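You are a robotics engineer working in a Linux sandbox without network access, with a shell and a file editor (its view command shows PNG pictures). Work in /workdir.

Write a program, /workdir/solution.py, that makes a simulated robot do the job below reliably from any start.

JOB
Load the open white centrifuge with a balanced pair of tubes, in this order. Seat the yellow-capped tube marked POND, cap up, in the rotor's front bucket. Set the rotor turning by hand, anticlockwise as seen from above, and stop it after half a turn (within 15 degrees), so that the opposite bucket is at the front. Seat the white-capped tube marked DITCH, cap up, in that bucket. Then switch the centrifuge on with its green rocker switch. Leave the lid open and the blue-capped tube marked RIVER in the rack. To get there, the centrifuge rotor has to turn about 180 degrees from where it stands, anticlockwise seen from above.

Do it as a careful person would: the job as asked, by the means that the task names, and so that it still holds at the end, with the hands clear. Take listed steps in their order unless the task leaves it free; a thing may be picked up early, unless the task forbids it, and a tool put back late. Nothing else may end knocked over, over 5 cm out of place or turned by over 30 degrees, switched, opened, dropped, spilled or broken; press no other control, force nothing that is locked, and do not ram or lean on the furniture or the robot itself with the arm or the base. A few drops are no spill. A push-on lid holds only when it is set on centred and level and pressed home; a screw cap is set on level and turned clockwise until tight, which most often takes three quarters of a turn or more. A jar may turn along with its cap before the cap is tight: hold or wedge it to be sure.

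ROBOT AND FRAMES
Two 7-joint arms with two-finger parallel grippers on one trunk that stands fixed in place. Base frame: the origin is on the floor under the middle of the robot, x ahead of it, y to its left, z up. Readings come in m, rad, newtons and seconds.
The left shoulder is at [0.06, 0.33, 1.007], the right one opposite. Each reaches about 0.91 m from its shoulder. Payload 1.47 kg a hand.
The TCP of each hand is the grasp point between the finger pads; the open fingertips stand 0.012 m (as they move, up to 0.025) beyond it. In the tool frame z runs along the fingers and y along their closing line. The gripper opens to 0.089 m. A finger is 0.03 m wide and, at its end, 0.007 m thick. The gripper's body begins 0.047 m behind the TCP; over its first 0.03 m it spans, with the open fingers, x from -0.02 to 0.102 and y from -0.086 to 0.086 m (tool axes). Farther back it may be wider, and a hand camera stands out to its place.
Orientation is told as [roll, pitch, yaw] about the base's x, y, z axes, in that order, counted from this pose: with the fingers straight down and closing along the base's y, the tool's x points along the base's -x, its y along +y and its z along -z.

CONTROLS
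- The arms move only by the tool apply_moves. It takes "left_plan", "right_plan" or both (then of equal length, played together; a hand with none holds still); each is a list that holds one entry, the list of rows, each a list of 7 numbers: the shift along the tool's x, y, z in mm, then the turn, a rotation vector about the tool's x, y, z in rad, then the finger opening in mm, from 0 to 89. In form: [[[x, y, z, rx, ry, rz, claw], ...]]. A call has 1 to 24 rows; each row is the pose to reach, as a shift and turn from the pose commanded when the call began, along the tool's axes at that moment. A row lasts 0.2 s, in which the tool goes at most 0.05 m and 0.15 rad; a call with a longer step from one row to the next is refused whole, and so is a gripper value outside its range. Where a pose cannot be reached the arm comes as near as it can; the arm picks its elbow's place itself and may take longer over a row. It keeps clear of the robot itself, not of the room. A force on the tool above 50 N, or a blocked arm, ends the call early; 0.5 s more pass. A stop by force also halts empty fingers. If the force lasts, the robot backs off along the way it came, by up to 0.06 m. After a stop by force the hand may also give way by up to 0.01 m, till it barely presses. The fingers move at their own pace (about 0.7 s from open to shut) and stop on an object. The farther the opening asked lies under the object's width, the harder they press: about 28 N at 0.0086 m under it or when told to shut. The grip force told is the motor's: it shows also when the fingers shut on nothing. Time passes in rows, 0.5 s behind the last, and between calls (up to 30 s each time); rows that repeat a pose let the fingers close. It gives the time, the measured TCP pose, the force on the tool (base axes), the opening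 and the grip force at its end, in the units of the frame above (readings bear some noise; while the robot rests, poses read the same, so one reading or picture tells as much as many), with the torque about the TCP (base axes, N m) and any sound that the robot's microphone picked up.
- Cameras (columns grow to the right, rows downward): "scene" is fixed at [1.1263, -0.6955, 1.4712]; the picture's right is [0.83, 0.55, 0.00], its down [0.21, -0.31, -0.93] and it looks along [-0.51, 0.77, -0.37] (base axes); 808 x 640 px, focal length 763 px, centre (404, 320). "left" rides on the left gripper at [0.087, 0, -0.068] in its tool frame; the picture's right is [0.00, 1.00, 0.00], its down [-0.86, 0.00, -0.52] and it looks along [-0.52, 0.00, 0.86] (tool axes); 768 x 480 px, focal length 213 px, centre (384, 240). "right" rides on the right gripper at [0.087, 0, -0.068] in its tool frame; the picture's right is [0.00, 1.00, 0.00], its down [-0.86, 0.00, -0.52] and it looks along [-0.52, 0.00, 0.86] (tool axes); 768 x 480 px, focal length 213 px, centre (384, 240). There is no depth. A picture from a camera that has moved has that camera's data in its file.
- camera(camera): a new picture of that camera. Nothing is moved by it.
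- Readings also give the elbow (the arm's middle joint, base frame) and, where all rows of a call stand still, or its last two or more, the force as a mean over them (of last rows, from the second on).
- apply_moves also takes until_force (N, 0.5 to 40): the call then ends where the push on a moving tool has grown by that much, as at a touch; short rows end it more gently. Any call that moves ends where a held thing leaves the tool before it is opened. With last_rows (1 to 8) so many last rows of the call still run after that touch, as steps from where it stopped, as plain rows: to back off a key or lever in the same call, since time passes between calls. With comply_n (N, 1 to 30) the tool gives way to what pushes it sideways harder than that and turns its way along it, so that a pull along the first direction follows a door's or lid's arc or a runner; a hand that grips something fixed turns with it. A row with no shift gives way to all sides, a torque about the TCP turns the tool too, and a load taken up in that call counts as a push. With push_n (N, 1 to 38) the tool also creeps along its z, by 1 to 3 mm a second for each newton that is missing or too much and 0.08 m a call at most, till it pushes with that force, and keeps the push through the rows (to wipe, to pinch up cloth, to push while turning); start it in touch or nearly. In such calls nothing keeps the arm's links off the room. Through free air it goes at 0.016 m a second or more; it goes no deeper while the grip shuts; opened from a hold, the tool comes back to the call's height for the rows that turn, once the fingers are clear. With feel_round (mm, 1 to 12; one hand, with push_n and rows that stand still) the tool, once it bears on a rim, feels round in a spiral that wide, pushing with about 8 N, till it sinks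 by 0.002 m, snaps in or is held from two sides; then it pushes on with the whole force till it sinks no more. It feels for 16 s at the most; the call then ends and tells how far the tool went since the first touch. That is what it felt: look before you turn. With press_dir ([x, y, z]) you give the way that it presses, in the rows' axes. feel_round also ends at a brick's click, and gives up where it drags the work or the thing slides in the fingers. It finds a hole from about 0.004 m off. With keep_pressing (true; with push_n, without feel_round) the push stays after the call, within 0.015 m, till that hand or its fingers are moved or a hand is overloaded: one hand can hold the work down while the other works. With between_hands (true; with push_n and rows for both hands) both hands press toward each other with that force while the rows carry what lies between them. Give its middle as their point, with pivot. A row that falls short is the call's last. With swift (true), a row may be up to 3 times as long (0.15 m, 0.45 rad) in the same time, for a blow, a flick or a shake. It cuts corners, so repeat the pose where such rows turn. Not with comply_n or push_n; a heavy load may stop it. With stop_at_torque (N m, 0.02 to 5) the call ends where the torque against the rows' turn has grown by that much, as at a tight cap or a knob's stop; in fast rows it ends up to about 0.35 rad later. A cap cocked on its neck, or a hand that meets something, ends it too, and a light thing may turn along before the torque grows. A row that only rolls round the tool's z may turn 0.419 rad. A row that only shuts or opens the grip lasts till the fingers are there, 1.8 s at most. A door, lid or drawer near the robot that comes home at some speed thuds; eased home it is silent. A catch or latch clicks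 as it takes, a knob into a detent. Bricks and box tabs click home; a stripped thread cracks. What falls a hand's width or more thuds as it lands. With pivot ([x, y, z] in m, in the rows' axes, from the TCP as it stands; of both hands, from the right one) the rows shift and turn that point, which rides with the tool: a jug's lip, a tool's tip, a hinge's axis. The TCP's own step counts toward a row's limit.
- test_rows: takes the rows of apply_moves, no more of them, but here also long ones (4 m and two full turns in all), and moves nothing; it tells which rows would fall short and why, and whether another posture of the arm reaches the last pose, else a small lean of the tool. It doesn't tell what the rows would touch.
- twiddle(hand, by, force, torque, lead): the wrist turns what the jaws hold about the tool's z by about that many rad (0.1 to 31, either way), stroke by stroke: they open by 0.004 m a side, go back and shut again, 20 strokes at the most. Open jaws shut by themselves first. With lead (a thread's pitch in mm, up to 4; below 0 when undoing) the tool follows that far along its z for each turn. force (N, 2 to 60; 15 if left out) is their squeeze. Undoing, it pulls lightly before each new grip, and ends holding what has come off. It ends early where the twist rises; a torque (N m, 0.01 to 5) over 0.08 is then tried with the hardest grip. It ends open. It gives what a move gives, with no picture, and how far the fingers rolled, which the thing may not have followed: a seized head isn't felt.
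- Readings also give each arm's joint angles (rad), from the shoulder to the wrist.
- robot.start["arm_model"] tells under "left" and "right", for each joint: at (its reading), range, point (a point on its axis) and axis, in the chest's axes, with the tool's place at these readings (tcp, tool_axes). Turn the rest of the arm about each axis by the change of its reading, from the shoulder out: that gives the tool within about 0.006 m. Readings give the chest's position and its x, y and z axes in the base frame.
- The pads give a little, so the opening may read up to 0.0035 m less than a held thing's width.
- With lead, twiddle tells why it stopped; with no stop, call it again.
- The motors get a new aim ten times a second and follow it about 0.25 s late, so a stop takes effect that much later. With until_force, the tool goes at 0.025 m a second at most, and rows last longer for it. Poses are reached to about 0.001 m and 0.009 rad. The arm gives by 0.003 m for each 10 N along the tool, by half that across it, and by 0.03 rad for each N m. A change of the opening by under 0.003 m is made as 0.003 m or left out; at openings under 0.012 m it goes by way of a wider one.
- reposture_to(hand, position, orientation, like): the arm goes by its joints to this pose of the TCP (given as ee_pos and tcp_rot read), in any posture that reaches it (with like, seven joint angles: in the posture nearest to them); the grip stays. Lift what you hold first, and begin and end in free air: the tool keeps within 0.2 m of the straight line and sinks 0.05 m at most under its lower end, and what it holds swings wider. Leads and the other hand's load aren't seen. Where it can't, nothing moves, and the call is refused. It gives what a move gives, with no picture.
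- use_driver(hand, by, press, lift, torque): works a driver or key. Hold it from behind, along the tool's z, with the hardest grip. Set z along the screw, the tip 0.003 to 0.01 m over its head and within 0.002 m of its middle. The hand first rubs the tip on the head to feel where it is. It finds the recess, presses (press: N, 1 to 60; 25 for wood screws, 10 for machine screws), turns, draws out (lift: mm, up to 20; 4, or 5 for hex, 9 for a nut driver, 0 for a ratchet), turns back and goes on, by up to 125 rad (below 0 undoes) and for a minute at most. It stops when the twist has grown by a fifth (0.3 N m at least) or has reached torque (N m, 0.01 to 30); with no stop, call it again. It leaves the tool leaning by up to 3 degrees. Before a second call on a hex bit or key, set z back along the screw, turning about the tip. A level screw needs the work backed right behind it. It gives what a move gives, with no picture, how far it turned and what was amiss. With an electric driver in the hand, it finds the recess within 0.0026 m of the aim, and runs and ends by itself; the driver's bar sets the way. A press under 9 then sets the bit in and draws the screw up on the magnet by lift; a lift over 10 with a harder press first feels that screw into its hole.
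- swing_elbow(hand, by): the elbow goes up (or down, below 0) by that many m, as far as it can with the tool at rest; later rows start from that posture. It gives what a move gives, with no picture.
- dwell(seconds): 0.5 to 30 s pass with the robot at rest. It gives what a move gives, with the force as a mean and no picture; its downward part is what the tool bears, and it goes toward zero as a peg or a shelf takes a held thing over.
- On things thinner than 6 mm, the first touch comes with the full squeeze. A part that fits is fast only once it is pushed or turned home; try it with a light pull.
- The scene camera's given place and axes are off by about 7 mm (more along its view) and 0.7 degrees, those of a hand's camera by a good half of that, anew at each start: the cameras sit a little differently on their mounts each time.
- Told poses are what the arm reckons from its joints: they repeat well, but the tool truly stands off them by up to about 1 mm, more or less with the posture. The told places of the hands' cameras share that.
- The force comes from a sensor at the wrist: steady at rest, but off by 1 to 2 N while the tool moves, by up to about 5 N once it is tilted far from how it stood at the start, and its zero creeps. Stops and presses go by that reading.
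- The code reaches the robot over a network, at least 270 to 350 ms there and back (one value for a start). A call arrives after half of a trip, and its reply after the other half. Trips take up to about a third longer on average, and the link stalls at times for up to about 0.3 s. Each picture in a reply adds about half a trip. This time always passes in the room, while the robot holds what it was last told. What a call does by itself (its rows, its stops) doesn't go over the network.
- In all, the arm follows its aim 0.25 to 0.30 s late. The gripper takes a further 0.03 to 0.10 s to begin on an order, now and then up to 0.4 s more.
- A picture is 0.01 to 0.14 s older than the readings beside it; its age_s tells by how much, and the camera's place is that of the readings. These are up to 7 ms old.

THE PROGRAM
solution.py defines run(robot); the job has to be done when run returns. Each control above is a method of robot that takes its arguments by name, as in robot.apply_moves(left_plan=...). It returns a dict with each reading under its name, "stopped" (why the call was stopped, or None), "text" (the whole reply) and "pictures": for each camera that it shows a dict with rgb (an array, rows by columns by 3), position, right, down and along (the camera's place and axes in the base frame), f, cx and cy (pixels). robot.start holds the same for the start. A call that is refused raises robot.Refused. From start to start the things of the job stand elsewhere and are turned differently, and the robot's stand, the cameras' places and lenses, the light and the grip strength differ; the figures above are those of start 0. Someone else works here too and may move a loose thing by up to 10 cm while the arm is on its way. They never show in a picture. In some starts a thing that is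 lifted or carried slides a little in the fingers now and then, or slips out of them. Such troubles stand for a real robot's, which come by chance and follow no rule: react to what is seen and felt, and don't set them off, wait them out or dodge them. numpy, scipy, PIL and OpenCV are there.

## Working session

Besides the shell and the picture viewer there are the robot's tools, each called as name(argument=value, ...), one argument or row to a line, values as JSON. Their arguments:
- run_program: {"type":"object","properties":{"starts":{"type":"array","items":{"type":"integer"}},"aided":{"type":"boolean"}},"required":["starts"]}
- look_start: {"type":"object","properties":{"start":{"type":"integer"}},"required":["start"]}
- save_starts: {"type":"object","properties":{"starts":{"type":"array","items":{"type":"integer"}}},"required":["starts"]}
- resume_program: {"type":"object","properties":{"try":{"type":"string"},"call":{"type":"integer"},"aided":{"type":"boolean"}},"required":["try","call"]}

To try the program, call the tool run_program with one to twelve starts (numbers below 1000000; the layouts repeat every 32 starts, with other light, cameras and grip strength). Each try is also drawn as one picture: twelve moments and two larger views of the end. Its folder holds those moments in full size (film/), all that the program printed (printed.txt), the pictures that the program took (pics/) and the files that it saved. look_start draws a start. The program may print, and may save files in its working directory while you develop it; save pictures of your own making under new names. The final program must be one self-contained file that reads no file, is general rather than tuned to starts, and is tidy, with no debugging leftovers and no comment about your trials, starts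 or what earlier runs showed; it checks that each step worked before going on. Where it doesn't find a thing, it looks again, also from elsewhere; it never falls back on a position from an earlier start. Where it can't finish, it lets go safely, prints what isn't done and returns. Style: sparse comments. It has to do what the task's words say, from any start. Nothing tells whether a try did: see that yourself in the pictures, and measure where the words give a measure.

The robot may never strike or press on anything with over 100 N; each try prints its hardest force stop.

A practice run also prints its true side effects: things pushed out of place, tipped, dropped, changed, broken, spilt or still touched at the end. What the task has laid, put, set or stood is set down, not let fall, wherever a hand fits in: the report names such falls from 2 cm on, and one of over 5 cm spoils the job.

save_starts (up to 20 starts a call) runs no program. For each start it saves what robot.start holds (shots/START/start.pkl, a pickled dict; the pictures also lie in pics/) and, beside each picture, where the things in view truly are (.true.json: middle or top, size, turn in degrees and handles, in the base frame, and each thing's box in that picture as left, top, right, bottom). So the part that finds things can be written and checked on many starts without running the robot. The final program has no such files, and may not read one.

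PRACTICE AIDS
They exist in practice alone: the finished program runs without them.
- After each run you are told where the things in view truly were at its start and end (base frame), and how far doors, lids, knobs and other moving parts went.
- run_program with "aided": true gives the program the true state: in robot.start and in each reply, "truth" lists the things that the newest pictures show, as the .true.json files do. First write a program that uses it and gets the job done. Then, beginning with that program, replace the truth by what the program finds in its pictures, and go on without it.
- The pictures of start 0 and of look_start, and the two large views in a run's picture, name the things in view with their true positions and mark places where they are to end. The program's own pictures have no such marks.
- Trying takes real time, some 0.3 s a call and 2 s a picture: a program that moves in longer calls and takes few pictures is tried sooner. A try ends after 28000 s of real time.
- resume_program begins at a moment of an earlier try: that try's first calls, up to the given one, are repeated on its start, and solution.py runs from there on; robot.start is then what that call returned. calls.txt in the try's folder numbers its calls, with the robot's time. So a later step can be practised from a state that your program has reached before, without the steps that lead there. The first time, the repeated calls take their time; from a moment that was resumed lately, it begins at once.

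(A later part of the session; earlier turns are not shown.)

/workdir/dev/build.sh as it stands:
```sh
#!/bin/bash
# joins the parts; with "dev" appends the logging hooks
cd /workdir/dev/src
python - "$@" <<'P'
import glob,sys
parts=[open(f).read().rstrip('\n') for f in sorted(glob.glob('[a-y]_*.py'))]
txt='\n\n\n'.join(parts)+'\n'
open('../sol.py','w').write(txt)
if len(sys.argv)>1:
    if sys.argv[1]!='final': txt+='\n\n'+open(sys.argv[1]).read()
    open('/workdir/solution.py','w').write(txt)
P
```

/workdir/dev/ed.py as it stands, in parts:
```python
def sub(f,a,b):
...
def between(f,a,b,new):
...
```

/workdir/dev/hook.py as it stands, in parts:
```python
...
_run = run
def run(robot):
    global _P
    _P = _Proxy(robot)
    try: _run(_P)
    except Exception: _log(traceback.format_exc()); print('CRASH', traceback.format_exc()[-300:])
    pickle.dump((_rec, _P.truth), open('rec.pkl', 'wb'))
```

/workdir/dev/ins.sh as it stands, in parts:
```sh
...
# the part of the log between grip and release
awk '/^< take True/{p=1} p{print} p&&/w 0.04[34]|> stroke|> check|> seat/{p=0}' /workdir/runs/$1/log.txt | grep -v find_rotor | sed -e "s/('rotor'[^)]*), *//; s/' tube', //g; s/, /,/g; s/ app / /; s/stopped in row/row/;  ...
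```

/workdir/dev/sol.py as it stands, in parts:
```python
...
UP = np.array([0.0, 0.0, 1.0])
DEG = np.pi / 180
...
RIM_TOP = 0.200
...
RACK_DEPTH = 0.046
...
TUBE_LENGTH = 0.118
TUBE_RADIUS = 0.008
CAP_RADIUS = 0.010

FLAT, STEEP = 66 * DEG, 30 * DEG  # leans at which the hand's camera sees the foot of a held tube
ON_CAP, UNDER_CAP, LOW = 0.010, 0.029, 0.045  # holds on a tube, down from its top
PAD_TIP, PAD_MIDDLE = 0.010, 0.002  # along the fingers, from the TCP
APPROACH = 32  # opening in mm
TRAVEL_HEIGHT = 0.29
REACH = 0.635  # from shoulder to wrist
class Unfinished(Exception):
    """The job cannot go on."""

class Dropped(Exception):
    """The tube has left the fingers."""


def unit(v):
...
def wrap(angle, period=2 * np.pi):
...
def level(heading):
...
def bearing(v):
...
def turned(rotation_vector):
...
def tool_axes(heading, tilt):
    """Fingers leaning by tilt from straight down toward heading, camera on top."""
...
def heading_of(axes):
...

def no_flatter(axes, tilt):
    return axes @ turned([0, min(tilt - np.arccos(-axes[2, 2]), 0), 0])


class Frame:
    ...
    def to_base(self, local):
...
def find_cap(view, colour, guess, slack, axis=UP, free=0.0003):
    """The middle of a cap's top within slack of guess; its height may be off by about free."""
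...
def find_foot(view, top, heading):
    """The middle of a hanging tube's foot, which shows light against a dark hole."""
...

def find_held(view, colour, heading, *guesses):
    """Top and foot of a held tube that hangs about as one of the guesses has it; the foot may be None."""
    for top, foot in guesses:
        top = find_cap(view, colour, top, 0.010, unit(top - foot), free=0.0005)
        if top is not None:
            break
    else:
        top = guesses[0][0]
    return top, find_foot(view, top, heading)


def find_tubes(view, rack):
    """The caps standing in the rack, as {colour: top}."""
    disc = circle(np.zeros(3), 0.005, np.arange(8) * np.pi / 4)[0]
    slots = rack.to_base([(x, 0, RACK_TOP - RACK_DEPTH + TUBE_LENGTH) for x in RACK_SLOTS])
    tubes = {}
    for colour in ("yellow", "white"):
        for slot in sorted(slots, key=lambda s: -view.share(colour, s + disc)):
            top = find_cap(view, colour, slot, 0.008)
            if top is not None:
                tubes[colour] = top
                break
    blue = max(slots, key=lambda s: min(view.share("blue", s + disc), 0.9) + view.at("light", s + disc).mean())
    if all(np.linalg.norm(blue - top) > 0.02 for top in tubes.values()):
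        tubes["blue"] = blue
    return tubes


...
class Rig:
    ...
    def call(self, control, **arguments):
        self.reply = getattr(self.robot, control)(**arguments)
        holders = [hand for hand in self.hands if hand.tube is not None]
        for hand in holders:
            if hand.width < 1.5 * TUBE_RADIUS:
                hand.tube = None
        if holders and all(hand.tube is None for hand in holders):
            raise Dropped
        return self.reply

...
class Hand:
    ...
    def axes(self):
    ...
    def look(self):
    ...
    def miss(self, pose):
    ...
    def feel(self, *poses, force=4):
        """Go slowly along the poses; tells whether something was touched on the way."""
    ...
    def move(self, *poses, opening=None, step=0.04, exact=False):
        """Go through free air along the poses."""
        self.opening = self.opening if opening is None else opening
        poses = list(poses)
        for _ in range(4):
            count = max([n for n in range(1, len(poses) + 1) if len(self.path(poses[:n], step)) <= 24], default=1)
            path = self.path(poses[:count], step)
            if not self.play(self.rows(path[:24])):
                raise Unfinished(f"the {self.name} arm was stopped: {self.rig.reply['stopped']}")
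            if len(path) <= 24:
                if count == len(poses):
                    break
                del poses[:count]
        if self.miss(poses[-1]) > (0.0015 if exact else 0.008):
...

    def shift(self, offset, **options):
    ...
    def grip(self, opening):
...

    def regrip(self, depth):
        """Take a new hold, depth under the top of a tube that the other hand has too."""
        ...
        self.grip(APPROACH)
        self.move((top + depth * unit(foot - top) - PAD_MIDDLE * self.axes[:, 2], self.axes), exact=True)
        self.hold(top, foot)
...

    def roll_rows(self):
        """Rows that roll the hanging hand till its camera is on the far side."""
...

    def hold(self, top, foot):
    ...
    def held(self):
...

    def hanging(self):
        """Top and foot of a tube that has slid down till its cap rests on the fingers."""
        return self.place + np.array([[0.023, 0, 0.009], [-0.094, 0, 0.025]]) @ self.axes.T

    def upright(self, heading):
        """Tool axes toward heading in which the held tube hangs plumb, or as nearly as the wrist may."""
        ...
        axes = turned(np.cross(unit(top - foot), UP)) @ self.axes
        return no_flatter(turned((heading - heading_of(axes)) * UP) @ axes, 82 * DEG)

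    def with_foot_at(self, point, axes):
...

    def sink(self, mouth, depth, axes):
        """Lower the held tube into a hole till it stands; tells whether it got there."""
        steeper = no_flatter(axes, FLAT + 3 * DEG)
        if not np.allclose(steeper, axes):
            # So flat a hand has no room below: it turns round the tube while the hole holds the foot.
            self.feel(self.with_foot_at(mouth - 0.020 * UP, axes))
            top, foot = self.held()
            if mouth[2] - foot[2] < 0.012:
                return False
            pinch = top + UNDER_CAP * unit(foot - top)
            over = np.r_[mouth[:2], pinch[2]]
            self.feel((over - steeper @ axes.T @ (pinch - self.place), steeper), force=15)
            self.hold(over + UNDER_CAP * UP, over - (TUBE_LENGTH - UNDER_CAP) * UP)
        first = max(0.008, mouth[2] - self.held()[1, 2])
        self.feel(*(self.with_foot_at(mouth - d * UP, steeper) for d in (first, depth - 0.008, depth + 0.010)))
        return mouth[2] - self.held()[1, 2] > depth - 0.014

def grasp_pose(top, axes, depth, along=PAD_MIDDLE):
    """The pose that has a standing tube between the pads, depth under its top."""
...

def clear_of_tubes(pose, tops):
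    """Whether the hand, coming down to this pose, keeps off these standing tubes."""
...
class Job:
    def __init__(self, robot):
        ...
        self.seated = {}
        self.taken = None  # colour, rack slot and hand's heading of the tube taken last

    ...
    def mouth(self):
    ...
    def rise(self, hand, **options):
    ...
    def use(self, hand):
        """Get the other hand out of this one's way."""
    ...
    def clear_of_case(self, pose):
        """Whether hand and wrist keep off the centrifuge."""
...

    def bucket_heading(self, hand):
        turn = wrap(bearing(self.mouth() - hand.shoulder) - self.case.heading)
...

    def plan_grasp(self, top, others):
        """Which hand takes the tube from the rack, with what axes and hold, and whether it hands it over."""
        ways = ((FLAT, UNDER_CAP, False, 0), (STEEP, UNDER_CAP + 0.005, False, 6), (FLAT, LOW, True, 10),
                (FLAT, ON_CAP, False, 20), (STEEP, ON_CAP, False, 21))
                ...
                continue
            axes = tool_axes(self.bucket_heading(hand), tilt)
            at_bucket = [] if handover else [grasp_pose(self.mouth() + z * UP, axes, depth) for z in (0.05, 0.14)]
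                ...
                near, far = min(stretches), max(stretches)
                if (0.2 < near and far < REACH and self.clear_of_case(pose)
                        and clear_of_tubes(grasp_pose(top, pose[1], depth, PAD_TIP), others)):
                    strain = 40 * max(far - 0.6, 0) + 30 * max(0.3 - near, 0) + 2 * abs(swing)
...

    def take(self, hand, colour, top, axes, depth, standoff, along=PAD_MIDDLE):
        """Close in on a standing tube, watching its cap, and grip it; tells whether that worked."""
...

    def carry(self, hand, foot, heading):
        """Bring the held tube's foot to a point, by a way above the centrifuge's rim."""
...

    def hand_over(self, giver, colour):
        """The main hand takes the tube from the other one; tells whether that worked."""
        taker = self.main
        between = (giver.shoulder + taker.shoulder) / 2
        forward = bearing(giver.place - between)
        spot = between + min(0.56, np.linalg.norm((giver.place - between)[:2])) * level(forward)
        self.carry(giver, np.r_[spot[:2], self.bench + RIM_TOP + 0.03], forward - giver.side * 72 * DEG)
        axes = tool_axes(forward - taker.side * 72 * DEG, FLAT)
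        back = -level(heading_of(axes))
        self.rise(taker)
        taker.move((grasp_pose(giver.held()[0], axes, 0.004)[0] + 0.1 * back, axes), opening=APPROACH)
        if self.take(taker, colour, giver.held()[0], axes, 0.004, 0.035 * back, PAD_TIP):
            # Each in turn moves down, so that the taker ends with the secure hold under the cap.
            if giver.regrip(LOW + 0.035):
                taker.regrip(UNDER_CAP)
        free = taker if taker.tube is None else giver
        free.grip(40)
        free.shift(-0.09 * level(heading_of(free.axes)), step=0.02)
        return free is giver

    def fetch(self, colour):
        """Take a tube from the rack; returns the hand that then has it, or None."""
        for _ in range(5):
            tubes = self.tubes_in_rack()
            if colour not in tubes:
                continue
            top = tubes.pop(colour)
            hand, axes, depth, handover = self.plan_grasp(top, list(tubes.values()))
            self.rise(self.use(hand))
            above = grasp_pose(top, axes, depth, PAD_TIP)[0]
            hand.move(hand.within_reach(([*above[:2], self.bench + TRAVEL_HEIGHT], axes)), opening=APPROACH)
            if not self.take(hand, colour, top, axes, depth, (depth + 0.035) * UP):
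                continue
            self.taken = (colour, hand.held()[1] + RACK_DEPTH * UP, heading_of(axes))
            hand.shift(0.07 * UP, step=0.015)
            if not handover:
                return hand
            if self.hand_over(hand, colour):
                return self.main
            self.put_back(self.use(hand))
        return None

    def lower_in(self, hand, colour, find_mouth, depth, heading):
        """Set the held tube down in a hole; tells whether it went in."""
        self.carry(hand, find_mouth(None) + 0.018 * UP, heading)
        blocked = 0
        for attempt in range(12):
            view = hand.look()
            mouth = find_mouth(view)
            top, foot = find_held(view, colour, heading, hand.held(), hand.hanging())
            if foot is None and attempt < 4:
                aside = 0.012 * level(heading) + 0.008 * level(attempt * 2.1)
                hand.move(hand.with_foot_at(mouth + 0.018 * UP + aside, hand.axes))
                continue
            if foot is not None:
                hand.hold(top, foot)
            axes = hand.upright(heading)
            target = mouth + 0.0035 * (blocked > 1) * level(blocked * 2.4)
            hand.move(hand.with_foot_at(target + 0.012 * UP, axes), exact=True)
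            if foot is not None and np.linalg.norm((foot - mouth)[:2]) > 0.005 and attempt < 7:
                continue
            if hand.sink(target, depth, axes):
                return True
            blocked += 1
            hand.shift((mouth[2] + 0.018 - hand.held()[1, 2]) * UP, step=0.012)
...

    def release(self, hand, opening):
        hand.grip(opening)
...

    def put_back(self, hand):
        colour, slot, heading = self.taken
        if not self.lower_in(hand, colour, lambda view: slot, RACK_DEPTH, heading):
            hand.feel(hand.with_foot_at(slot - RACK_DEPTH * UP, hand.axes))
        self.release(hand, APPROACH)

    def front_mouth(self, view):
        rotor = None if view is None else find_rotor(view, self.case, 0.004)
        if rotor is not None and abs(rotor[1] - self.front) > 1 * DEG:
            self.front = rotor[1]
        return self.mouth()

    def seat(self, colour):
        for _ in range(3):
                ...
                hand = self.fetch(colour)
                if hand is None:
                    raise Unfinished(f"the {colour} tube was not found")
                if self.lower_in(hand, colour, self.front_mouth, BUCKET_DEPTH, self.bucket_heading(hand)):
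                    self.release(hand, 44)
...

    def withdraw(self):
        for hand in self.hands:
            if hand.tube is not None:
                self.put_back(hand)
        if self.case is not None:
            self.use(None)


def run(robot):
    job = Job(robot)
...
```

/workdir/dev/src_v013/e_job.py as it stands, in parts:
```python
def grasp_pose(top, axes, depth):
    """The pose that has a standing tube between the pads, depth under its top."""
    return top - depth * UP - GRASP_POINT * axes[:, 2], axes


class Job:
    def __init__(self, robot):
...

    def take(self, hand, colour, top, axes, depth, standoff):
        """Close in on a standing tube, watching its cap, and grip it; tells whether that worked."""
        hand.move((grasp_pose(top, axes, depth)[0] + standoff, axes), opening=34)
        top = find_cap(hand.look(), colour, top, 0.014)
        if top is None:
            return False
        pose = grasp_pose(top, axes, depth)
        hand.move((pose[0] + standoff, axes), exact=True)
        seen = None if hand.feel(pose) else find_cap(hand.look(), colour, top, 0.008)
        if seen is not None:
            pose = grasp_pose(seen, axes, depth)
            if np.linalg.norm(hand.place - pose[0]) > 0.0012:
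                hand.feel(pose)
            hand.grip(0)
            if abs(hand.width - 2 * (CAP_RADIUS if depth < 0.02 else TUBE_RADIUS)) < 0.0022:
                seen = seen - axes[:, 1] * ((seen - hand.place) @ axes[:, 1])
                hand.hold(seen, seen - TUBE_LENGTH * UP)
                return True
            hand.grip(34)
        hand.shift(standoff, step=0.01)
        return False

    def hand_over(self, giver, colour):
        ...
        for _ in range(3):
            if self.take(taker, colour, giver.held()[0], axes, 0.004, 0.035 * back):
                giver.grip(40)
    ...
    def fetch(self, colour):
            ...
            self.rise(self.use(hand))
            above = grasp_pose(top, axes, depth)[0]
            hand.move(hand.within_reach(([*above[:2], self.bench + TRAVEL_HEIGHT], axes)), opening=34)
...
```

```bash
cd /workdir/dev
cat ed.py; cp -r src src_v016; python3 - <<'E'
from ed import *
sub(A,"FLAT, STEEP = 66 * DEG, 30 * DEG","FLAT, STEEP = 64 * DEG, 30 * DEG")
sub(A,"ON_CAP, UNDER_CAP, LOW = 0.010, 0.029, 0.045","ON_CAP, UNDER_CAP, LOW = 0.010, 0.029, 0.048")
sub(A,"PAD_TIP, PAD_MIDDLE = 0.010, 0.002  # along the fingers, from the TCP","PINCH = 0.008  # how far beyond the TCP a tube lies between the pads")
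sub(D,"- PAD_MIDDLE * self.axes[:, 2]","- PINCH * self.axes[:, 2]")
sub(D,"self.opening = self.opening if opening is None else opening\n","if opening is not None and self.tube is None:\n            self.opening = opening\n")
sub(D,"[[0.023, 0, 0.009], [-0.094, 0, 0.025]]","[[0.026, 0, 0.013], [-0.091, 0, 0.027]]")
s=open(D).read(); i=s.index("    def sink(")
open(D,'w').write(s[:i]+'''    def sink(self, mouth, depth, axes):
        """Lower the held tube into a hole as far as it goes; tells whether it is down."""
        lean = axes @ unit(self.tube[0] - self.tube[1]) * [1, 1, 0]
        first = 0.008
        # The underside of a flat hand passes close outside the centrifuge's rim: if it lands there, draw back a bit.
        for back in (0.0, 0.002, 0.004):
            middle = mouth - back * level(heading_of(axes))
            self.feel(*(self.with_foot_at(middle - d * (UP + lean / 2), axes)
                        for d in (first, depth - 0.008, depth + 0.010)))
            reached = mouth[2] - self.held()[1, 2]
            if not 0.012 < reached < depth - 0.012:
                break
            first = reached - 0.004
        return reached > depth - 0.019
''')
between(J,"def grasp_pose(","def clear_of_tubes",'''def grasp_pose(top, axes, depth):
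    """The pose that has a standing tube between the pads, depth under its top."""
    return top - depth * UP - PINCH * axes[:, 2], axes


''')
between(J,"    def bucket_heading(","    def plan_grasp",'''    def bucket_heading(self, hand, axes):
        """A flat hand has room at the rim only when it comes square to it."""
        turn, limit = wrap(bearing(self.mouth() - hand.shoulder) - self.case.heading), 25 * DEG
        return self.case.heading + np.clip(turn, -limit, limit) * (tilt_of(axes) < 45 * DEG)

''')
sub(A,"def no_flatter(axes, tilt):\n    return axes @ turned([0, min(tilt - np.arccos(-axes[2, 2]), 0), 0])\n","def tilt_of(axes):\n    return np.arccos(-axes[2, 2])\n")
sub(D,"        return no_flatter(turned((heading - heading_of(axes)) * UP) @ axes, 82 * DEG)","        axes = turned((heading - heading_of(axes)) * UP) @ axes\n        return axes @ turned([0, min(FLATTEST - tilt_of(axes), 0), 0])")
sub(A,"ON_CAP, UNDER_CAP, LOW =","FLATTEST = 82 * DEG\nON_CAP, UNDER_CAP, LOW =")
sub(J,"(STEEP, UNDER_CAP + 0.005, False, 6)","(STEEP, UNDER_CAP + 0.010, False, 6)")
sub(J,"axes = tool_axes(self.bucket_heading(hand), tilt)","axes = tool_axes(self.bucket_heading(hand, tool_axes(0.0, tilt)), tilt)")
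sub(J,'''                if (0.2 < near and far < REACH and self.clear_of_case(pose)
                        and clear_of_tubes(grasp_pose(top, pose[1], depth, PAD_TIP), others)):''','''                if 0.2 < near and far < REACH and self.clear_of_case(pose) and clear_of_tubes(pose, others):''')
between(J,"    def take(","    def carry",'''    def take(self, hand, colour, top, axes, depth, standoff):
        """Close in on a standing tube, watching its cap, and grip it; tells whether that worked."""
        hand.move((grasp_pose(top, axes, depth)[0] + standoff, axes), opening=APPROACH)
        top = find_cap(hand.look(), colour, top, 0.014)
        if top is None:
            return False
        pose = grasp_pose(top, axes, depth)
        hand.move((pose[0] + standoff, axes), exact=True)
        top = None if hand.feel(pose) else find_cap(hand.look(), colour, top, 0.008)
        if top is not None:
            if hand.miss(grasp_pose(top, axes, depth)) > 0.0015:
                hand.feel(grasp_pose(top, axes, depth))
            hand.grip(0)
            if abs(hand.width - 2 * (CAP_RADIUS if depth < 0.02 else TUBE_RADIUS)) < 0.0022:
                top = top - axes[:, 1] * ((top - hand.place) @ axes[:, 1])
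                hand.hold(top, top - TUBE_LENGTH * UP)
                return True
            hand.grip(APPROACH)
        hand.shift(standoff, step=0.01)
        return False

''')
sub(J,"0.004, 0.035 * back, PAD_TIP)","0.004, 0.035 * back)")
sub(J,"above = grasp_pose(top, axes, depth, PAD_TIP)[0]","above = grasp_pose(top, axes, depth)[0]")
sub(J,"self.bucket_heading(hand)):","self.bucket_heading(hand, hand.axes)):")
sub(J,"giver.regrip(LOW + 0.035)","giver.regrip(UNDER_CAP + 0.05)")
E
./build.sh; cat t_plan.py | head -30; python3 t_plan.py
```

```text
def sub(f,a,b):
    f='/workdir/dev/src/'+f; s=open(f).read(); assert s.count(a)==1,(f,a,s.count(a)); open(f,'w').write(s.replace(a,b))
def between(f,a,b,new):
    f='/workdir/dev/src/'+f; s=open(f).read(); assert s.count(a)==1,(f,a,s.count(a))
    i=s.index(a); j=s.index(b,i+1) if b else len(s); open(f,'w').write(s[:i]+new+s[j:])
A,B,C,D,J='a_base.py','b_view.py','c_find.py','d_hand.py','e_job.py'
import pickle,glob,json,numpy as np,sol,sys
from sol import *
class R: pass

L={0:(.89,.22,.64,-.159),1:(.84,.22,.649,-.13),3:(.84,.27,.59,-.122),4:(.84,.27,.769,-.08),5:(.785,-.403,.308,-.421,-45),6:(.84,.17,.628,-.18),7:(.474,.714,.499,.244,45),9:(.89,.22,.745,-.13),10:(.84,.27,.508,-.08),15:(.89,.17,.776,-.18),16:(.84,.17,.775,-.18),'a':(.89,.22,.777,-.13),'b':(.89,.27,.777,-.12),'c':(.89,.17,.70,-.18),'d':(.89,.17,.64,-.2)}
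s=pickle.load(open('../shots/0/start.pkl','rb'))
for n,v in L.items():
    r=R(); r.start=s; Hand.view_of=lambda *a:None
    j=Job(r); h=(v[4] if len(v)>4 else 0)*DEG
    j.rack=Frame([*v[2:4],.91],h-np.pi/2); j.case=Frame([*v[:2],.91],h)
    j.main=min(j.hands,key=lambda x:np.linalg.norm(j.mouth()-x.shoulder))
    b,y,_,w=j.rack.to_base([(x,0,.122) for x in RACK_SLOTS]); o=''
    for top,oth in((y,[b,w]),(w,[b])):
        hd,ax,d,ho=j.plan_grasp(top,oth); o+=' | %s h%.0f t%.0f d%.0f %s st%.2f'%(hd.name[0],(bearing(ax[:,2])-h)/DEG,np.arccos(-ax[2,2])/DEG,d*1000,'HO' if ho else '',hd.stretch(grasp_pose(top,ax,d)))
    print(n,j.case.origin[:2],j.rack.origin[:2],round(h/DEG),o)Traceback (most recent call last):
  File "<stdin>", line 8, in <module>
FileNotFoundError: [Errno 2] No such file or directory: 'd_hand.py'
Traceback (most recent call last):
  File "/workdir/dev/t_plan.py", line 1, in <module>
    import pickle,glob,json,numpy as np,sol,sys
  File "/workdir/dev/sol.py", line 657, in <module>
    def grasp_pose(top, axes, depth, along=PAD_MIDDLE):
                                           ^^^^^^^^^^
NameError: name 'PAD_MIDDLE' is not defined
```

```bash
cd /workdir/dev; python3 - <<'E'
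from ed import *
between(D,"    def sink(",None,'''    def sink(self, mouth, depth, axes):
        """Lower the held tube into a hole as far as it goes; tells whether it is down."""
        lean = axes @ unit(self.tube[0] - self.tube[1]) * [1, 1, 0]
        first = 0.008
        # The underside of a flat hand passes close outside the centrifuge's rim: if it lands there, draw back a bit.
        for back in (0.0, 0.002, 0.004):
            middle = mouth - back * level(heading_of(axes))
            self.feel(*(self.with_foot_at(middle - d * (UP + lean / 2), axes)
                        for d in (first, depth - 0.008, depth + 0.010)))
            reached = mouth[2] - self.held()[1, 2]
            if not 0.012 < reached < depth - 0.012:
                break
            first = reached - 0.004
        return reached > depth - 0.019
''')
between(J,"def grasp_pose(","def clear_of_tubes",'''def grasp_pose(top, axes, depth):
    """The pose that has a standing tube between the pads, depth under its top."""
    return top - depth * UP - PINCH * axes[:, 2], axes


''')
between(J,"    def bucket_heading(","    def plan_grasp",'''    def bucket_heading(self, hand, axes):
        """A flat hand has room at the rim only when it comes square to it."""
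        turn, limit = wrap(bearing(self.mouth() - hand.shoulder) - self.case.heading), 25 * DEG
        return self.case.heading + np.clip(turn, -limit, limit) * (tilt_of(axes) < 45 * DEG)

''')
sub(A,"def no_flatter(axes, tilt):\n    return axes @ turned([0, min(tilt - np.arccos(-axes[2, 2]), 0), 0])\n","def tilt_of(axes):\n    return np.arccos(-axes[2, 2])\n")
sub(D,"        return no_flatter(turned((heading - heading_of(axes)) * UP) @ axes, 82 * DEG)","        axes = turned((heading - heading_of(axes)) * UP) @ axes\n        return axes @ turned([0, min(FLATTEST - tilt_of(axes), 0), 0])")
sub(A,"ON_CAP, UNDER_CAP, LOW =","FLATTEST = 82 * DEG\nON_CAP, UNDER_CAP, LOW =")
sub(J,"(STEEP, UNDER_CAP + 0.005, False, 6)","(STEEP, UNDER_CAP + 0.010, False, 6)")
sub(J,"axes = tool_axes(self.bucket_heading(hand), tilt)","axes = tool_axes(self.bucket_heading(hand, tool_axes(0.0, tilt)), tilt)")
sub(J,'''                if (0.2 < near and far < REACH and self.clear_of_case(pose)
                        and clear_of_tubes(grasp_pose(top, pose[1], depth, PAD_TIP), others)):''','''                if 0.2 < near and far < REACH and self.clear_of_case(pose) and clear_of_tubes(pose, others):''')
between(J,"    def take(","    def carry",'''    def take(self, hand, colour, top, axes, depth, standoff):
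        """Close in on a standing tube, watching its cap, and grip it; tells whether that worked."""
        hand.move((grasp_pose(top, axes, depth)[0] + standoff, axes), opening=APPROACH)
        top = find_cap(hand.look(), colour, top, 0.014)
        if top is None:
            return False
        pose = grasp_pose(top, axes, depth)
        hand.move((pose[0] + standoff, axes), exact=True)
        top = None if hand.feel(pose) else find_cap(hand.look(), colour, top, 0.008)
        if top is not None:
            if hand.miss(grasp_pose(top, axes, depth)) > 0.0015:
                hand.feel(grasp_pose(top, axes, depth))
            hand.grip(0)
            if abs(hand.width - 2 * (CAP_RADIUS if depth < 0.02 else TUBE_RADIUS)) < 0.0022:
                top = top - axes[:, 1] * ((top - hand.place) @ axes[:, 1])
                hand.hold(top, top - TUBE_LENGTH * UP)
                return True
            hand.grip(APPROACH)
        hand.shift(standoff, step=0.01)
        return False

''')
sub(J,"0.004, 0.035 * back, PAD_TIP)","0.004, 0.035 * back)")
sub(J,"above = grasp_pose(top, axes, depth, PAD_TIP)[0]","above = grasp_pose(top, axes, depth)[0]")
sub(J,"self.bucket_heading(hand)):","self.bucket_heading(hand, hand.axes)):")
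sub(J,"giver.regrip(LOW + 0.035)","giver.regrip(UNDER_CAP + 0.05)")
E
./build.sh;  python3 t_plan.py
```

```text
0 [0.89 0.22] [ 0.64  -0.159] 0  | l h0 t64 d29  st0.57 | l h-15 t64 d29  st0.59
1 [0.84 0.22] [ 0.649 -0.13 ] 0  | l h0 t64 d29  st0.55 | l h-10 t64 d29  st0.58
3 [0.84 0.27] [ 0.59  -0.122] 0  | l h0 t64 d29  st0.51 | l h0 t64 d29  st0.58
4 [0.84 0.27] [ 0.769 -0.08 ] 0  | l h0 t64 d29  st0.59 | l h-25 t64 d29  st0.60
5 [ 0.785 -0.403] [ 0.308 -0.421] -45  | r h10 t30 d39  st0.20 | r h-55 t64 d29  st0.28
6 [0.84 0.17] [ 0.628 -0.18 ] 0  | l h-0 t64 d29  st0.58 | l h-20 t64 d29  st0.58
7 [0.474 0.714] [0.499 0.244] 45  | l h-0 t64 d29  st0.35 | l h-0 t64 d29  st0.44
9 [0.89 0.22] [ 0.745 -0.13 ] 0  | l h-10 t64 d29  st0.58 | l h-30 t64 d29  st0.60
10 [0.84 0.27] [ 0.508 -0.08 ] 0  | l h0 t64 d29  st0.43 | l h0 t64 d29  st0.51
15 [0.89 0.17] [ 0.776 -0.18 ] 0  | r h0 t64 d48 HO st0.49 | r h0 t64 d48 HO st0.46
16 [0.84 0.17] [ 0.775 -0.18 ] 0  | r h0 t64 d48 HO st0.48 | r h0 t64 d48 HO st0.46
a [0.89 0.22] [ 0.777 -0.13 ] 0  | l h-10 t64 d29  st0.61 | r h-0 t64 d48 HO st0.48
b [0.89 0.27] [ 0.777 -0.12 ] 0  | l h-10 t64 d29  st0.60 | l h-30 t64 d29  st0.62
c [0.89 0.17] [ 0.7  -0.18] 0  | l h-10 t64 d29  st0.59 | l h-35 t64 d29  st0.60
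d [0.89 0.17] [ 0.64 -0.2 ] 0  | l h-5 t64 d29  st0.58 | l h-25 t64 d29  st0.59
```

```bash
cd /workdir/dev; python3 - <<'E'
from ed import *
between(C,"def find_held(","def find_tubes",'''def find_held(view, colour, heading, guesses):
    """Top and foot of a held tube that hangs about as one of the guesses has it, and whether the foot was seen."""
    for top, foot in guesses:
        cap = find_cap(view, colour, top, 0.010, unit(top - foot), free=0.0005)
        if cap is not None:
            top, foot = cap, cap + foot - top
            break
    else:
        top, foot = guesses[0]
    seen = find_foot(view, top, heading)
    return top, foot if seen is None else seen, seen is not None


''')
between(D,"    def regrip(","    def roll_rows",'''    def clasp(self, top, foot, depth):
        """Take a new hold, depth under its top, on a tube that the other hand has; tells whether that worked."""
        if self.tube is not None:
            self.grip(APPROACH)
        self.move((top + depth * unit(foot - top) - PINCH * self.axes[:, 2], self.axes), exact=True, step=0.015)
        self.hold(top, foot)
        self.grip(0)
        return self.tube is not None

''')
between(D,"    def hanging(","    def upright",'''    def hold_depth(self):
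        return self.tube[0] @ unit(self.tube[0] - self.tube[1]) + PINCH * np.cos(tilt_of(self.axes))

    def watch(self, view, colour):
        """Note how the tube hangs now, since it may have slid; tells whether its foot was seen."""
        top, foot = self.held()
        guesses = [self.held() + slid * unit(foot - top) for slid in np.arange(0, max(self.hold_depth() - 0.025, 0.001), 0.005)]
        *ends, seen = find_held(view, colour, heading_of(self.axes), guesses + [self.place + HANGING @ self.axes.T])
        self.hold(*ends)
        return seen

''')
sub(A,"APPROACH = 32","HANGING = np.array([[0.026, 0, 0.013], [-0.091, 0, 0.027]])  # in tool axes: a tube whose cap rests on the pads\nAPPROACH = 32")
between(J,"    def hand_over(","    def fetch",'''    def hand_over(self, giver, colour):
        """The main hand takes the tube from the other one."""
        taker = self.main
        between = (giver.shoulder + taker.shoulder) / 2
        forward = bearing(giver.place - between)
        spot = between + min(0.56, np.linalg.norm((giver.place - between)[:2])) * level(forward)
        spot[2] = self.bench + RIM_TOP + 0.03
        heading, axes = forward - giver.side * 72 * DEG, tool_axes(forward - taker.side * 72 * DEG, FLAT)
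        back = -level(heading_of(axes))
        self.rise(taker)
        self.carry(giver, spot, heading)
        for _ in range(5):
            giver.watch(giver.look(), colour)
            giver.move(giver.with_foot_at(spot, giver.upright(heading)))
            top, foot = giver.held()
            cap_free = giver.hold_depth() > LOW - 0.005
            depth = 0.004 if cap_free else LOW + 0.047
            taker.move((grasp_pose(top, axes, depth)[0] + 0.07 * back, axes), opening=APPROACH)
            if not cap_free:
                if taker.clasp(top, foot, depth) and not giver.clasp(top, foot, LOW):
                    raise Unfinished(f"the {colour} tube could not be handed over")
            elif self.take(taker, colour, top, axes, depth, 0.035 * back):
                # Each in turn moves down, so that the taker ends with the secure hold under the cap.
                top, foot = taker.held()
                if giver.clasp(top, foot, UNDER_CAP + 0.05):
                    taker.clasp(top, foot, UNDER_CAP)
            free = giver if cap_free and taker.tube is not None else taker
            free.grip(40)
            free.shift(-0.08 * level(heading_of(free.axes)), step=0.02)
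            if free is giver:
                return
        raise Unfinished(f"the {colour} tube could not be handed over")

''')
sub(J,'''            self.taken = (colour, hand.held()[1] + RACK_DEPTH * UP, heading_of(axes))
            hand.shift(0.07 * UP, step=0.015)
            if not handover:
                return hand
            if self.hand_over(hand, colour):
                return self.main
            self.put_back(self.use(hand))
        return None
''','''            self.taken = (colour, hand, hand.held()[1] + RACK_DEPTH * UP, heading_of(axes))
            hand.shift(0.07 * UP, step=0.015)
            if not handover:
                return hand
            self.hand_over(hand, colour)
            return self.main
        raise Unfinished(f"the {colour} tube could not be taken from the rack")
''')
sub(J,"returns the hand that then has it, or None.","returns the hand that then has it.")
sub(J,"# colour, rack slot and hand's heading of the tube taken last","# of the tube taken last: colour, hand, rack slot and the hand's heading there")
sub(J,'''                if hand is None:
                    raise Unfinished(f"the {colour} tube was not found")
''','')
between(J,"    def lower_in(","    def release",'''    def lower_in(self, hand, colour, find_mouth, depth, heading):
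        """Set the held tube down in a hole; tells whether it went in."""
        self.carry(hand, find_mouth(None) + 0.018 * UP, heading)
        blocked = 0
        for attempt in range(12):
            view = hand.look()
            mouth, seen = find_mouth(view), hand.watch(view, colour)
            off, axes = np.linalg.norm((hand.held()[1] - mouth)[:2]), hand.upright(heading)
            if not seen and attempt < 4:
                hand.move(hand.with_foot_at(mouth + 0.018 * UP + 0.01 * level(heading + attempt * 2.1), axes))
                continue
            target = mouth + 0.0035 * (blocked > 1) * level(blocked * 2.4)
            hand.move(hand.with_foot_at(target + 0.012 * UP, axes), exact=True)
            if seen and off > 0.005 and attempt < 7:
                continue
            if hand.sink(target, depth, axes):
                return True
            blocked += 1
            hand.shift((mouth[2] + 0.018 - hand.held()[1, 2]) * UP, step=0.012)
        return False

''')
between(J,"    def put_back(","    def front_mouth",'''    def put_back(self, hand):
        """Return the tube to its slot or, failing that, stand it on the bench beside the rack."""
        colour, taken_by, slot, heading = self.taken
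        spot = min(self.rack.to_base([(0, -0.09, 0), (0, 0.09, 0)]),
                   key=lambda p: abs(np.linalg.norm(p - hand.shoulder) - 0.72))
        self.carry(self.use(hand), spot + 0.1 * UP, bearing(spot - hand.shoulder))
        hand.watch(hand.look(), colour)
        if hand is not taken_by or not self.lower_in(hand, colour, lambda view: slot, RACK_DEPTH, heading):
            self.carry(hand, spot + 0.02 * UP, bearing(spot - hand.shoulder))
            hand.feel(hand.with_foot_at(spot - 0.015 * UP, hand.axes))
        self.release(hand, APPROACH)

''')
between(J,"    def withdraw(","def run(",'''    def withdraw(self):
        for hand in self.hands:
            if hand.tube is not None:
                self.put_back(hand)
        if self.case is not None:
            self.use(None)


''')
between(J,"def run(",None,'''def run(robot):
    job = Job(robot)
    steps = [("find centrifuge and rack", job.prepare),
             ("seat the yellow tube", lambda: job.seat("yellow")),
             ("turn the rotor by half a turn", job.half_turn),
             ("seat the white tube", lambda: job.seat("white")),
             ("check the load", job.check),
             ("switch the centrifuge on", job.switch_on)]
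    try:
        while steps:
            steps[0][1]()
            del steps[0]
        print("Done.")
    except (Unfinished, robot.Refused) as reason:
        print(f"Stopped: {reason}. Not done: {'; '.join(name for name, _ in steps)}.")
    try:
        job.withdraw()
    except (Unfinished, robot.Refused) as reason:
        print(f"The hands are not back at rest: {reason}.")
''')
sub(A,'''class Dropped(Exception):
    """The tube has left the fingers."""''','''class Dropped(Unfinished):
    """The tube has left the fingers."""''')
sub(D,"raise Dropped\n",'raise Dropped("the tube slipped out of the fingers")\n')
E
./build.sh ../hook.py; python3 -m pyflakes ../solution.py 2>&1 | head
```

```text
python3.13: No module named pyflakes
```

run_program(
  starts=[6,16,15,7],
  aided=true,
)

```text
start 6: the program ran to its end; ended at 174 s after 79 calls; force stops 0; side effects: none; picture: runs/018_start6/film.png
truly, at the start (base frame, m): centrifuge tube middle [0.628, -0.159, 0.973], turned -90.0 degrees; centrifuge rotor middle [0.84, 0.17, 1.041], turned to 0.0 degrees (shut 0.0, open 180.0); centrifuge tube middle [0.628, -0.243, 0.973], turned -90.0 degrees; centrifuge power switch middle [0.576, 0.005, 0.975], turned to -7.0 degrees (shut -7.0, open 7.0); centrifuge tube middle [0.628, -0.117, 0.973], turned -90.0 degrees; tube rack middle [0.628, -0.18, 0.935], turned -90.0 degrees; centrifuge stop button middle [0.568, 0.08, 0.968], slid to -0.0 (shut 0.0, open 0.004); centrifuge start button middle [0.568, 0.14, 0.968], slid to -0.0 (shut 0.0, open 0.004); centrifuge time dial middle [0.562, 0.24, 0.972], turned to 0.0 degrees (shut 0.0, open 180.0)
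truly, at the end (base frame, m): centrifuge tube middle [0.949, 0.169, 1.079], turned 83.0 degrees; centrifuge front bucket top [0.95, 0.169, 1.02], turned 90.0 degrees; centrifuge rotor middle [0.84, 0.17, 1.041], turned to 179.6 degrees (shut 0.0, open 180.0); centrifuge tube middle [0.728, 0.171, 1.079], turned -77.0 degrees; centrifuge power switch middle [0.576, 0.005, 0.975], turned to 7.0 degrees (shut -7.0, open 7.0); centrifuge speed dial middle [0.57, 0.33, 0.978], turned to 0.0 degrees (shut 0.0, open 180.0); centrifuge time dial middle [0.562, 0.24, 0.972], turned to 0.0 degrees (shut 0.0, open 180.0); centrifuge start button middle [0.568, 0.14, 0.968], slid to -0.0 (shut 0.0, open 0.004)
truly, parts that move: centrifuge rotor turns from 0 (shut) to 180 (open) degrees: 0 at the start, 0 to 179.6 on the way, 179.6 at the end; centrifuge power switch turns from -7 (shut) to 7 (open) degrees: -7 at the start, -7 to 7 on the way, 7 at the end; centrifuge stop button slides from 0 (shut) to 4 (open) mm: -0 at the start, -0 to -0 on the way, -0 at the end; centrifuge start button slides from 0 (shut) to 4 (open) mm: -0 at the start, -0 to -0 on the way, -0 at the end; centrifuge time dial turns from 0 (shut) to 180 (open) degrees: 0 at the start, 0 to 0 on the way, 0 at the end; centrifuge speed dial turns from 0 (shut) to 180 (open) degrees: 0 at the start, 0 to 0 on the way, 0 at the end; centrifuge lid turns from 0 (shut) to 85 (open) degrees: 85 at the start, 85 to 85 on the way, 85 at the end; photometer wavelength dial turns from 0 (shut) to 240 (open) degrees: 0 at the start, 0 to 0 on the way, 0 at the end
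Done.

start 16: the program ran to its end; ended at 269 s after 127 calls; force stops 0; side effects: none; picture: runs/018_start16/film.png
truly, at the start (base frame, m): centrifuge tube middle [0.775, -0.159, 0.973], turned -90.0 degrees; centrifuge front bucket top [0.73, 0.17, 1.02], turned -90.0 degrees; centrifuge rotor middle [0.84, 0.17, 1.041], turned to 0.0 degrees (shut 0.0, open 180.0); centrifuge tube middle [0.775, -0.243, 0.973], turned -90.0 degrees; centrifuge back bucket top [0.95, 0.17, 1.02], turned -90.0 degrees; centrifuge power switch middle [0.576, 0.005, 0.975], turned to -7.0 degrees (shut -7.0, open 7.0); photometer read button middle [0.635, -0.58, 0.961], slid to -0.0 (shut 0.0, open 0.004); photometer power switch middle [0.646, -0.67, 0.97], turned to 7.0 degrees (shut -7.0, open 7.0); photometer zero button middle [0.635, -0.51, 0.961], slid to -0.0 (shut 0.0, open 0.004); cuvette middle [0.59, -0.796, 0.939], turned -90.0 degrees; cuvette middle [0.59, -0.832, 0.939], turned -90.0 degrees; photometer wavelength dial middle [0.643, -0.405, 0.975], turned to 0.0 degrees (shut 0.0, open 240.0); centrifuge start button middle [0.568, 0.14, 0.968], slid to -0.0 (shut 0.0, open 0.004); centrifuge stop button middle [0.568, 0.08, 0.968], slid to -0.0 (shut 0.0, open 0.004); centrifuge time dial middle [0.562, 0.24, 0.972], turned to 0.0 degrees (shut 0.0, open 180.0); cuvette middle [0.59, -0.868, 0.939], turned -90.0 degrees
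truly, at the end (base frame, m): centrifuge tube middle [0.949, 0.171, 1.079], turned -125.0 degrees; centrifuge front bucket top [0.95, 0.17, 1.02], turned 90.0 degrees; centrifuge rotor middle [0.84, 0.17, 1.041], turned to 180.0 degrees (shut 0.0, open 180.0); centrifuge tube middle [0.73, 0.168, 1.079], turned 56.0 degrees; centrifuge back bucket top [0.73, 0.17, 1.02], turned 90.0 degrees; centrifuge power switch middle [0.576, 0.005, 0.975], turned to 7.0 degrees (shut -7.0, open 7.0); centrifuge speed dial middle [0.57, 0.33, 0.978], turned to 0.0 degrees (shut 0.0, open 180.0); centrifuge time dial middle [0.562, 0.24, 0.972], turned to 0.0 degrees (shut 0.0, open 180.0); centrifuge start button middle [0.568, 0.14, 0.968], slid to -0.0 (shut 0.0, open 0.004)
truly, parts that move: centrifuge rotor turns from 0 (shut) to 180 (open) degrees: 0 at the start, 0 to 180 on the way, 180 at the end; centrifuge power switch turns from -7 (shut) to 7 (open) degrees: -7 at the start, -7 to 7 on the way, 7 at the end; photometer read button slides from 0 (shut) to 4 (open) mm: -0 at the start, -0 to -0 on the way, -0 at the end; photometer power switch turns from -7 (shut) to 7 (open) degrees: 7 at the start, 7 to 7 on the way, 7 at the end; photometer zero button slides from 0 (shut) to 4 (open) mm: -0 at the start, -0 to -0 on the way, -0 at the end; photometer wavelength dial turns from 0 (shut) to 240 (open) degrees: 0 at the start, 0 to 0 on the way, 0 at the end; centrifuge start button slides from 0 (shut) to 4 (open) mm: -0 at the start, -0 to -0 on the way, -0 at the end; centrifuge stop button slides from 0 (shut) to 4 (open) mm: -0 at the start, -0 to -0 on the way, -0 at the end
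Done.

start 15: the program ran to its end; ended at 265 s after 128 calls; force stops 1, the hardest at 50 N; side effects: none; picture: runs/018_start15/film.png
truly, at the start (base frame, m): centrifuge tube middle [0.775, -0.159, 0.973], turned -90.0 degrees; centrifuge rotor middle [0.89, 0.17, 1.041], turned to 0.0 degrees (shut 0.0, open 180.0); centrifuge tube middle [0.775, -0.243, 0.973], turned -90.0 degrees; centrifuge back bucket top [1.0, 0.17, 1.02], turned -90.0 degrees; centrifuge power switch middle [0.626, 0.005, 0.975], turned to -7.0 degrees (shut -7.0, open 7.0); centrifuge time dial middle [0.612, 0.24, 0.972], turned to 0.0 degrees (shut 0.0, open 180.0); centrifuge start button middle [0.618, 0.14, 0.968], slid to -0.0 (shut 0.0, open 0.004); centrifuge stop button middle [0.618, 0.08, 0.968], slid to -0.0 (shut 0.0, open 0.004); centrifuge speed dial middle [0.62, 0.33, 0.978], turned to 0.0 degrees (shut 0.0, open 180.0)
truly, at the end (base frame, m): centrifuge tube middle [1.0, 0.169, 1.079], turned -125.0 degrees; centrifuge front bucket top [1.0, 0.17, 1.02], turned 90.0 degrees; centrifuge rotor middle [0.89, 0.17, 1.041], turned to 179.8 degrees (shut 0.0, open 180.0); centrifuge tube middle [0.78, 0.17, 1.079], turned 55.0 degrees; centrifuge power switch middle [0.626, 0.005, 0.975], turned to 7.0 degrees (shut -7.0, open 7.0); centrifuge time dial middle [0.612, 0.24, 0.972], turned to 0.0 degrees (shut 0.0, open 180.0); centrifuge speed dial middle [0.62, 0.33, 0.978], turned to 0.0 degrees (shut 0.0, open 180.0)
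truly, parts that move: centrifuge rotor turns from 0 (shut) to 180 (open) degrees: 0 at the start, 0 to 179.8 on the way, 179.8 at the end; centrifuge power switch turns from -7 (shut) to 7 (open) degrees: -7 at the start, -7 to 7 on the way, 7 at the end; centrifuge time dial turns from 0 (shut) to 180 (open) degrees: 0 at the start, 0 to 0 on the way, 0 at the end; centrifuge start button slides from 0 (shut) to 4 (open) mm: -0 at the start, -0 to -0 on the way, -0 at the end; centrifuge stop button slides from 0 (shut) to 4 (open) mm: -0 at the start, -0 to -0 on the way, -0 at the end; centrifuge speed dial turns from 0 (shut) to 180 (open) degrees: 0 at the start, 0 to 0 on the way, 0 at the end; centrifuge lid turns from 0 (shut) to 85 (open) degrees: 85 at the start, 85 to 85 on the way, 85 at the end; photometer wavelength dial turns from 0 (shut) to 240 (open) degrees: 0 at the start, 0 to 0 on the way, 0 at the end
Done.

start 7: the program ran to its end; ended at 174 s after 82 calls; force stops 0; side effects: none; picture: runs/018_start7/film.png
truly, at the start (base frame, m): centrifuge tube middle [0.484, 0.259, 0.973], turned -45.0 degrees; centrifuge rotor middle [0.474, 0.714, 1.041], turned to 0.0 degrees (shut 0.0, open 180.0); centrifuge tube middle [0.543, 0.199, 0.973], turned -45.0 degrees; centrifuge back bucket top [0.552, 0.792, 1.02], turned -45.0 degrees; centrifuge power switch middle [0.404, 0.411, 0.975], turned to -7.0 degrees (shut -7.0, open 7.0); centrifuge tube middle [0.454, 0.288, 0.973], turned -45.0 degrees; centrifuge stop button middle [0.345, 0.458, 0.968], slid to -0.0 (shut 0.0, open 0.004); centrifuge start button middle [0.303, 0.501, 0.968], slid to -0.0 (shut 0.0, open 0.004); tube rack middle [0.499, 0.244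, 0.935], turned -45.0 degrees; centrifuge time dial middle [0.228, 0.567, 0.972], turned to 0.0 degrees (shut 0.0, open 180.0)
truly, at the end (base frame, m): centrifuge tube middle [0.551, 0.791, 1.079], turned 135.0 degrees; centrifuge front bucket top [0.552, 0.792, 1.02], turned 135.0 degrees; centrifuge rotor middle [0.474, 0.714, 1.041], turned to 179.9 degrees (shut 0.0, open 180.0); centrifuge tube middle [0.396, 0.638, 1.079], turned -44.0 degrees; centrifuge power switch middle [0.404, 0.41, 0.975], turned to 7.0 degrees (shut -7.0, open 7.0); centrifuge tube middle [0.454, 0.288, 0.973], turned -45.0 degrees; centrifuge stop button middle [0.345, 0.458, 0.968], slid to -0.0 (shut 0.0, open 0.004); centrifuge start button middle [0.303, 0.501, 0.968], slid to -0.0 (shut 0.0, open 0.004); tube rack middle [0.499, 0.244, 0.935], turned -45.0 degrees; centrifuge time dial middle [0.228, 0.567, 0.972], turned to 0.0 degrees (shut 0.0, open 180.0)
truly, parts that move: centrifuge rotor turns from 0 (shut) to 180 (open) degrees: 0 at the start, 0 to 179.9 on the way, 179.9 at the end; centrifuge power switch turns from -7 (shut) to 7 (open) degrees: -7 at the start, -7 to 7 on the way, 7 at the end; centrifuge stop button slides from 0 (shut) to 4 (open) mm: -0 at the start, -0 to -0 on the way, -0 at the end; centrifuge start button slides from 0 (shut) to 4 (open) mm: -0 at the start, -0 to -0 on the way, -0 at the end; centrifuge time dial turns from 0 (shut) to 180 (open) degrees: 0 at the start, 0 to 0 on the way, 0 at the end; centrifuge speed dial turns from 0 (shut) to 180 (open) degrees: 0 at the start, 0 to 0 on the way, 0 at the end; centrifuge lid turns from 0 (shut) to 85 (open) degrees: 85 at the start, 85 to 85 on the way, 85 at the end; photometer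 wavelength dial turns from 0 (shut) to 240 (open) degrees: 0 at the start, 0 to 0 on the way, 0 at the end
Done.
```

```bash
cd /workdir; cat > dev/brief.sh <<'E'
#!/bin/bash
# brief.sh RUNGLOB : stops, tube tilts at the bucket, odd things
for r in /workdir/runs/$1; do echo "== $(basename $r)"; python3 - $r <<'P'
import sys,re
o=[];ctx=''
for l in open(sys.argv[1]+'/log.txt'):
    if l.startswith('>'):
        ctx=l.split()[1]
        if ctx in('seat','hand_over','put_back','switch_on'): o.append('['+ctx+']')
    if l.startswith('<') and 'False' in l.split()[-1] and 'plan' not in l: o.append(l.strip())
    m=re.match(r'\s+(\d+) t\S+ \w+ (\w) \[(.*?)\] R\(h(\S+) t(\d+)\) F \[(.*?)\] w (\S+)',l)
    if m and 'STOP' in l: o.append('%s:%s z%.3f t%s%s'%(m[1],ctx[:5],float(m[3].split(',')[2]),m[5],'' if 'as much as was asked' in l else ' !!'+l[l.index('STOP'):][:100].strip()))
    if m and 'SHORT' in l: o.append(m[1]+':short')
    if 'find_foot' in l and 'None' in l: o.append('nofoot')
    m=re.match(r'\s+(\d+) pic',l)
    if m:
        t=[int(x) for x in re.findall(r"' tube', \[[^\]]*\], (\d+)",l) if int(x)>2]
        if t: o.append('p%s tilt%s'%(m[1],t))
    if 'Traceback' in l: o.append('CRASH')
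print(' '.join(o))
P
done
E
chmod +x dev/brief.sh; dev/brief.sh '018*'
```

```text
== 018_start15
[seat] [hand_over] 43:lower z1.111 t65 [seat] [hand_over] 97:short 99:short 113:lower z1.112 t64 [switch_on] 123:switc z0.995 t55 !!STOP stopped in row 16 (left hand): the force on the tool passed its limit at 50 N (the reading  cli
== 018_start16
[seat] [hand_over] nofoot 43:lower z1.111 t64 [seat] [hand_over] nofoot 96:short 98:short 112:lower z1.112 t65 [switch_on] 122:switc z0.996 t55
== 018_start6
[seat] 20:lower z1.113 t65 [seat] p64 tilt[3] 66:lower z1.123 t67 [switch_on] 74:switc z0.996 t55
== 018_start7
[seat] 21:lower z1.112 t64 [seat] 68:lower z1.112 t66 [switch_on] 77:switc z0.996 t55
```

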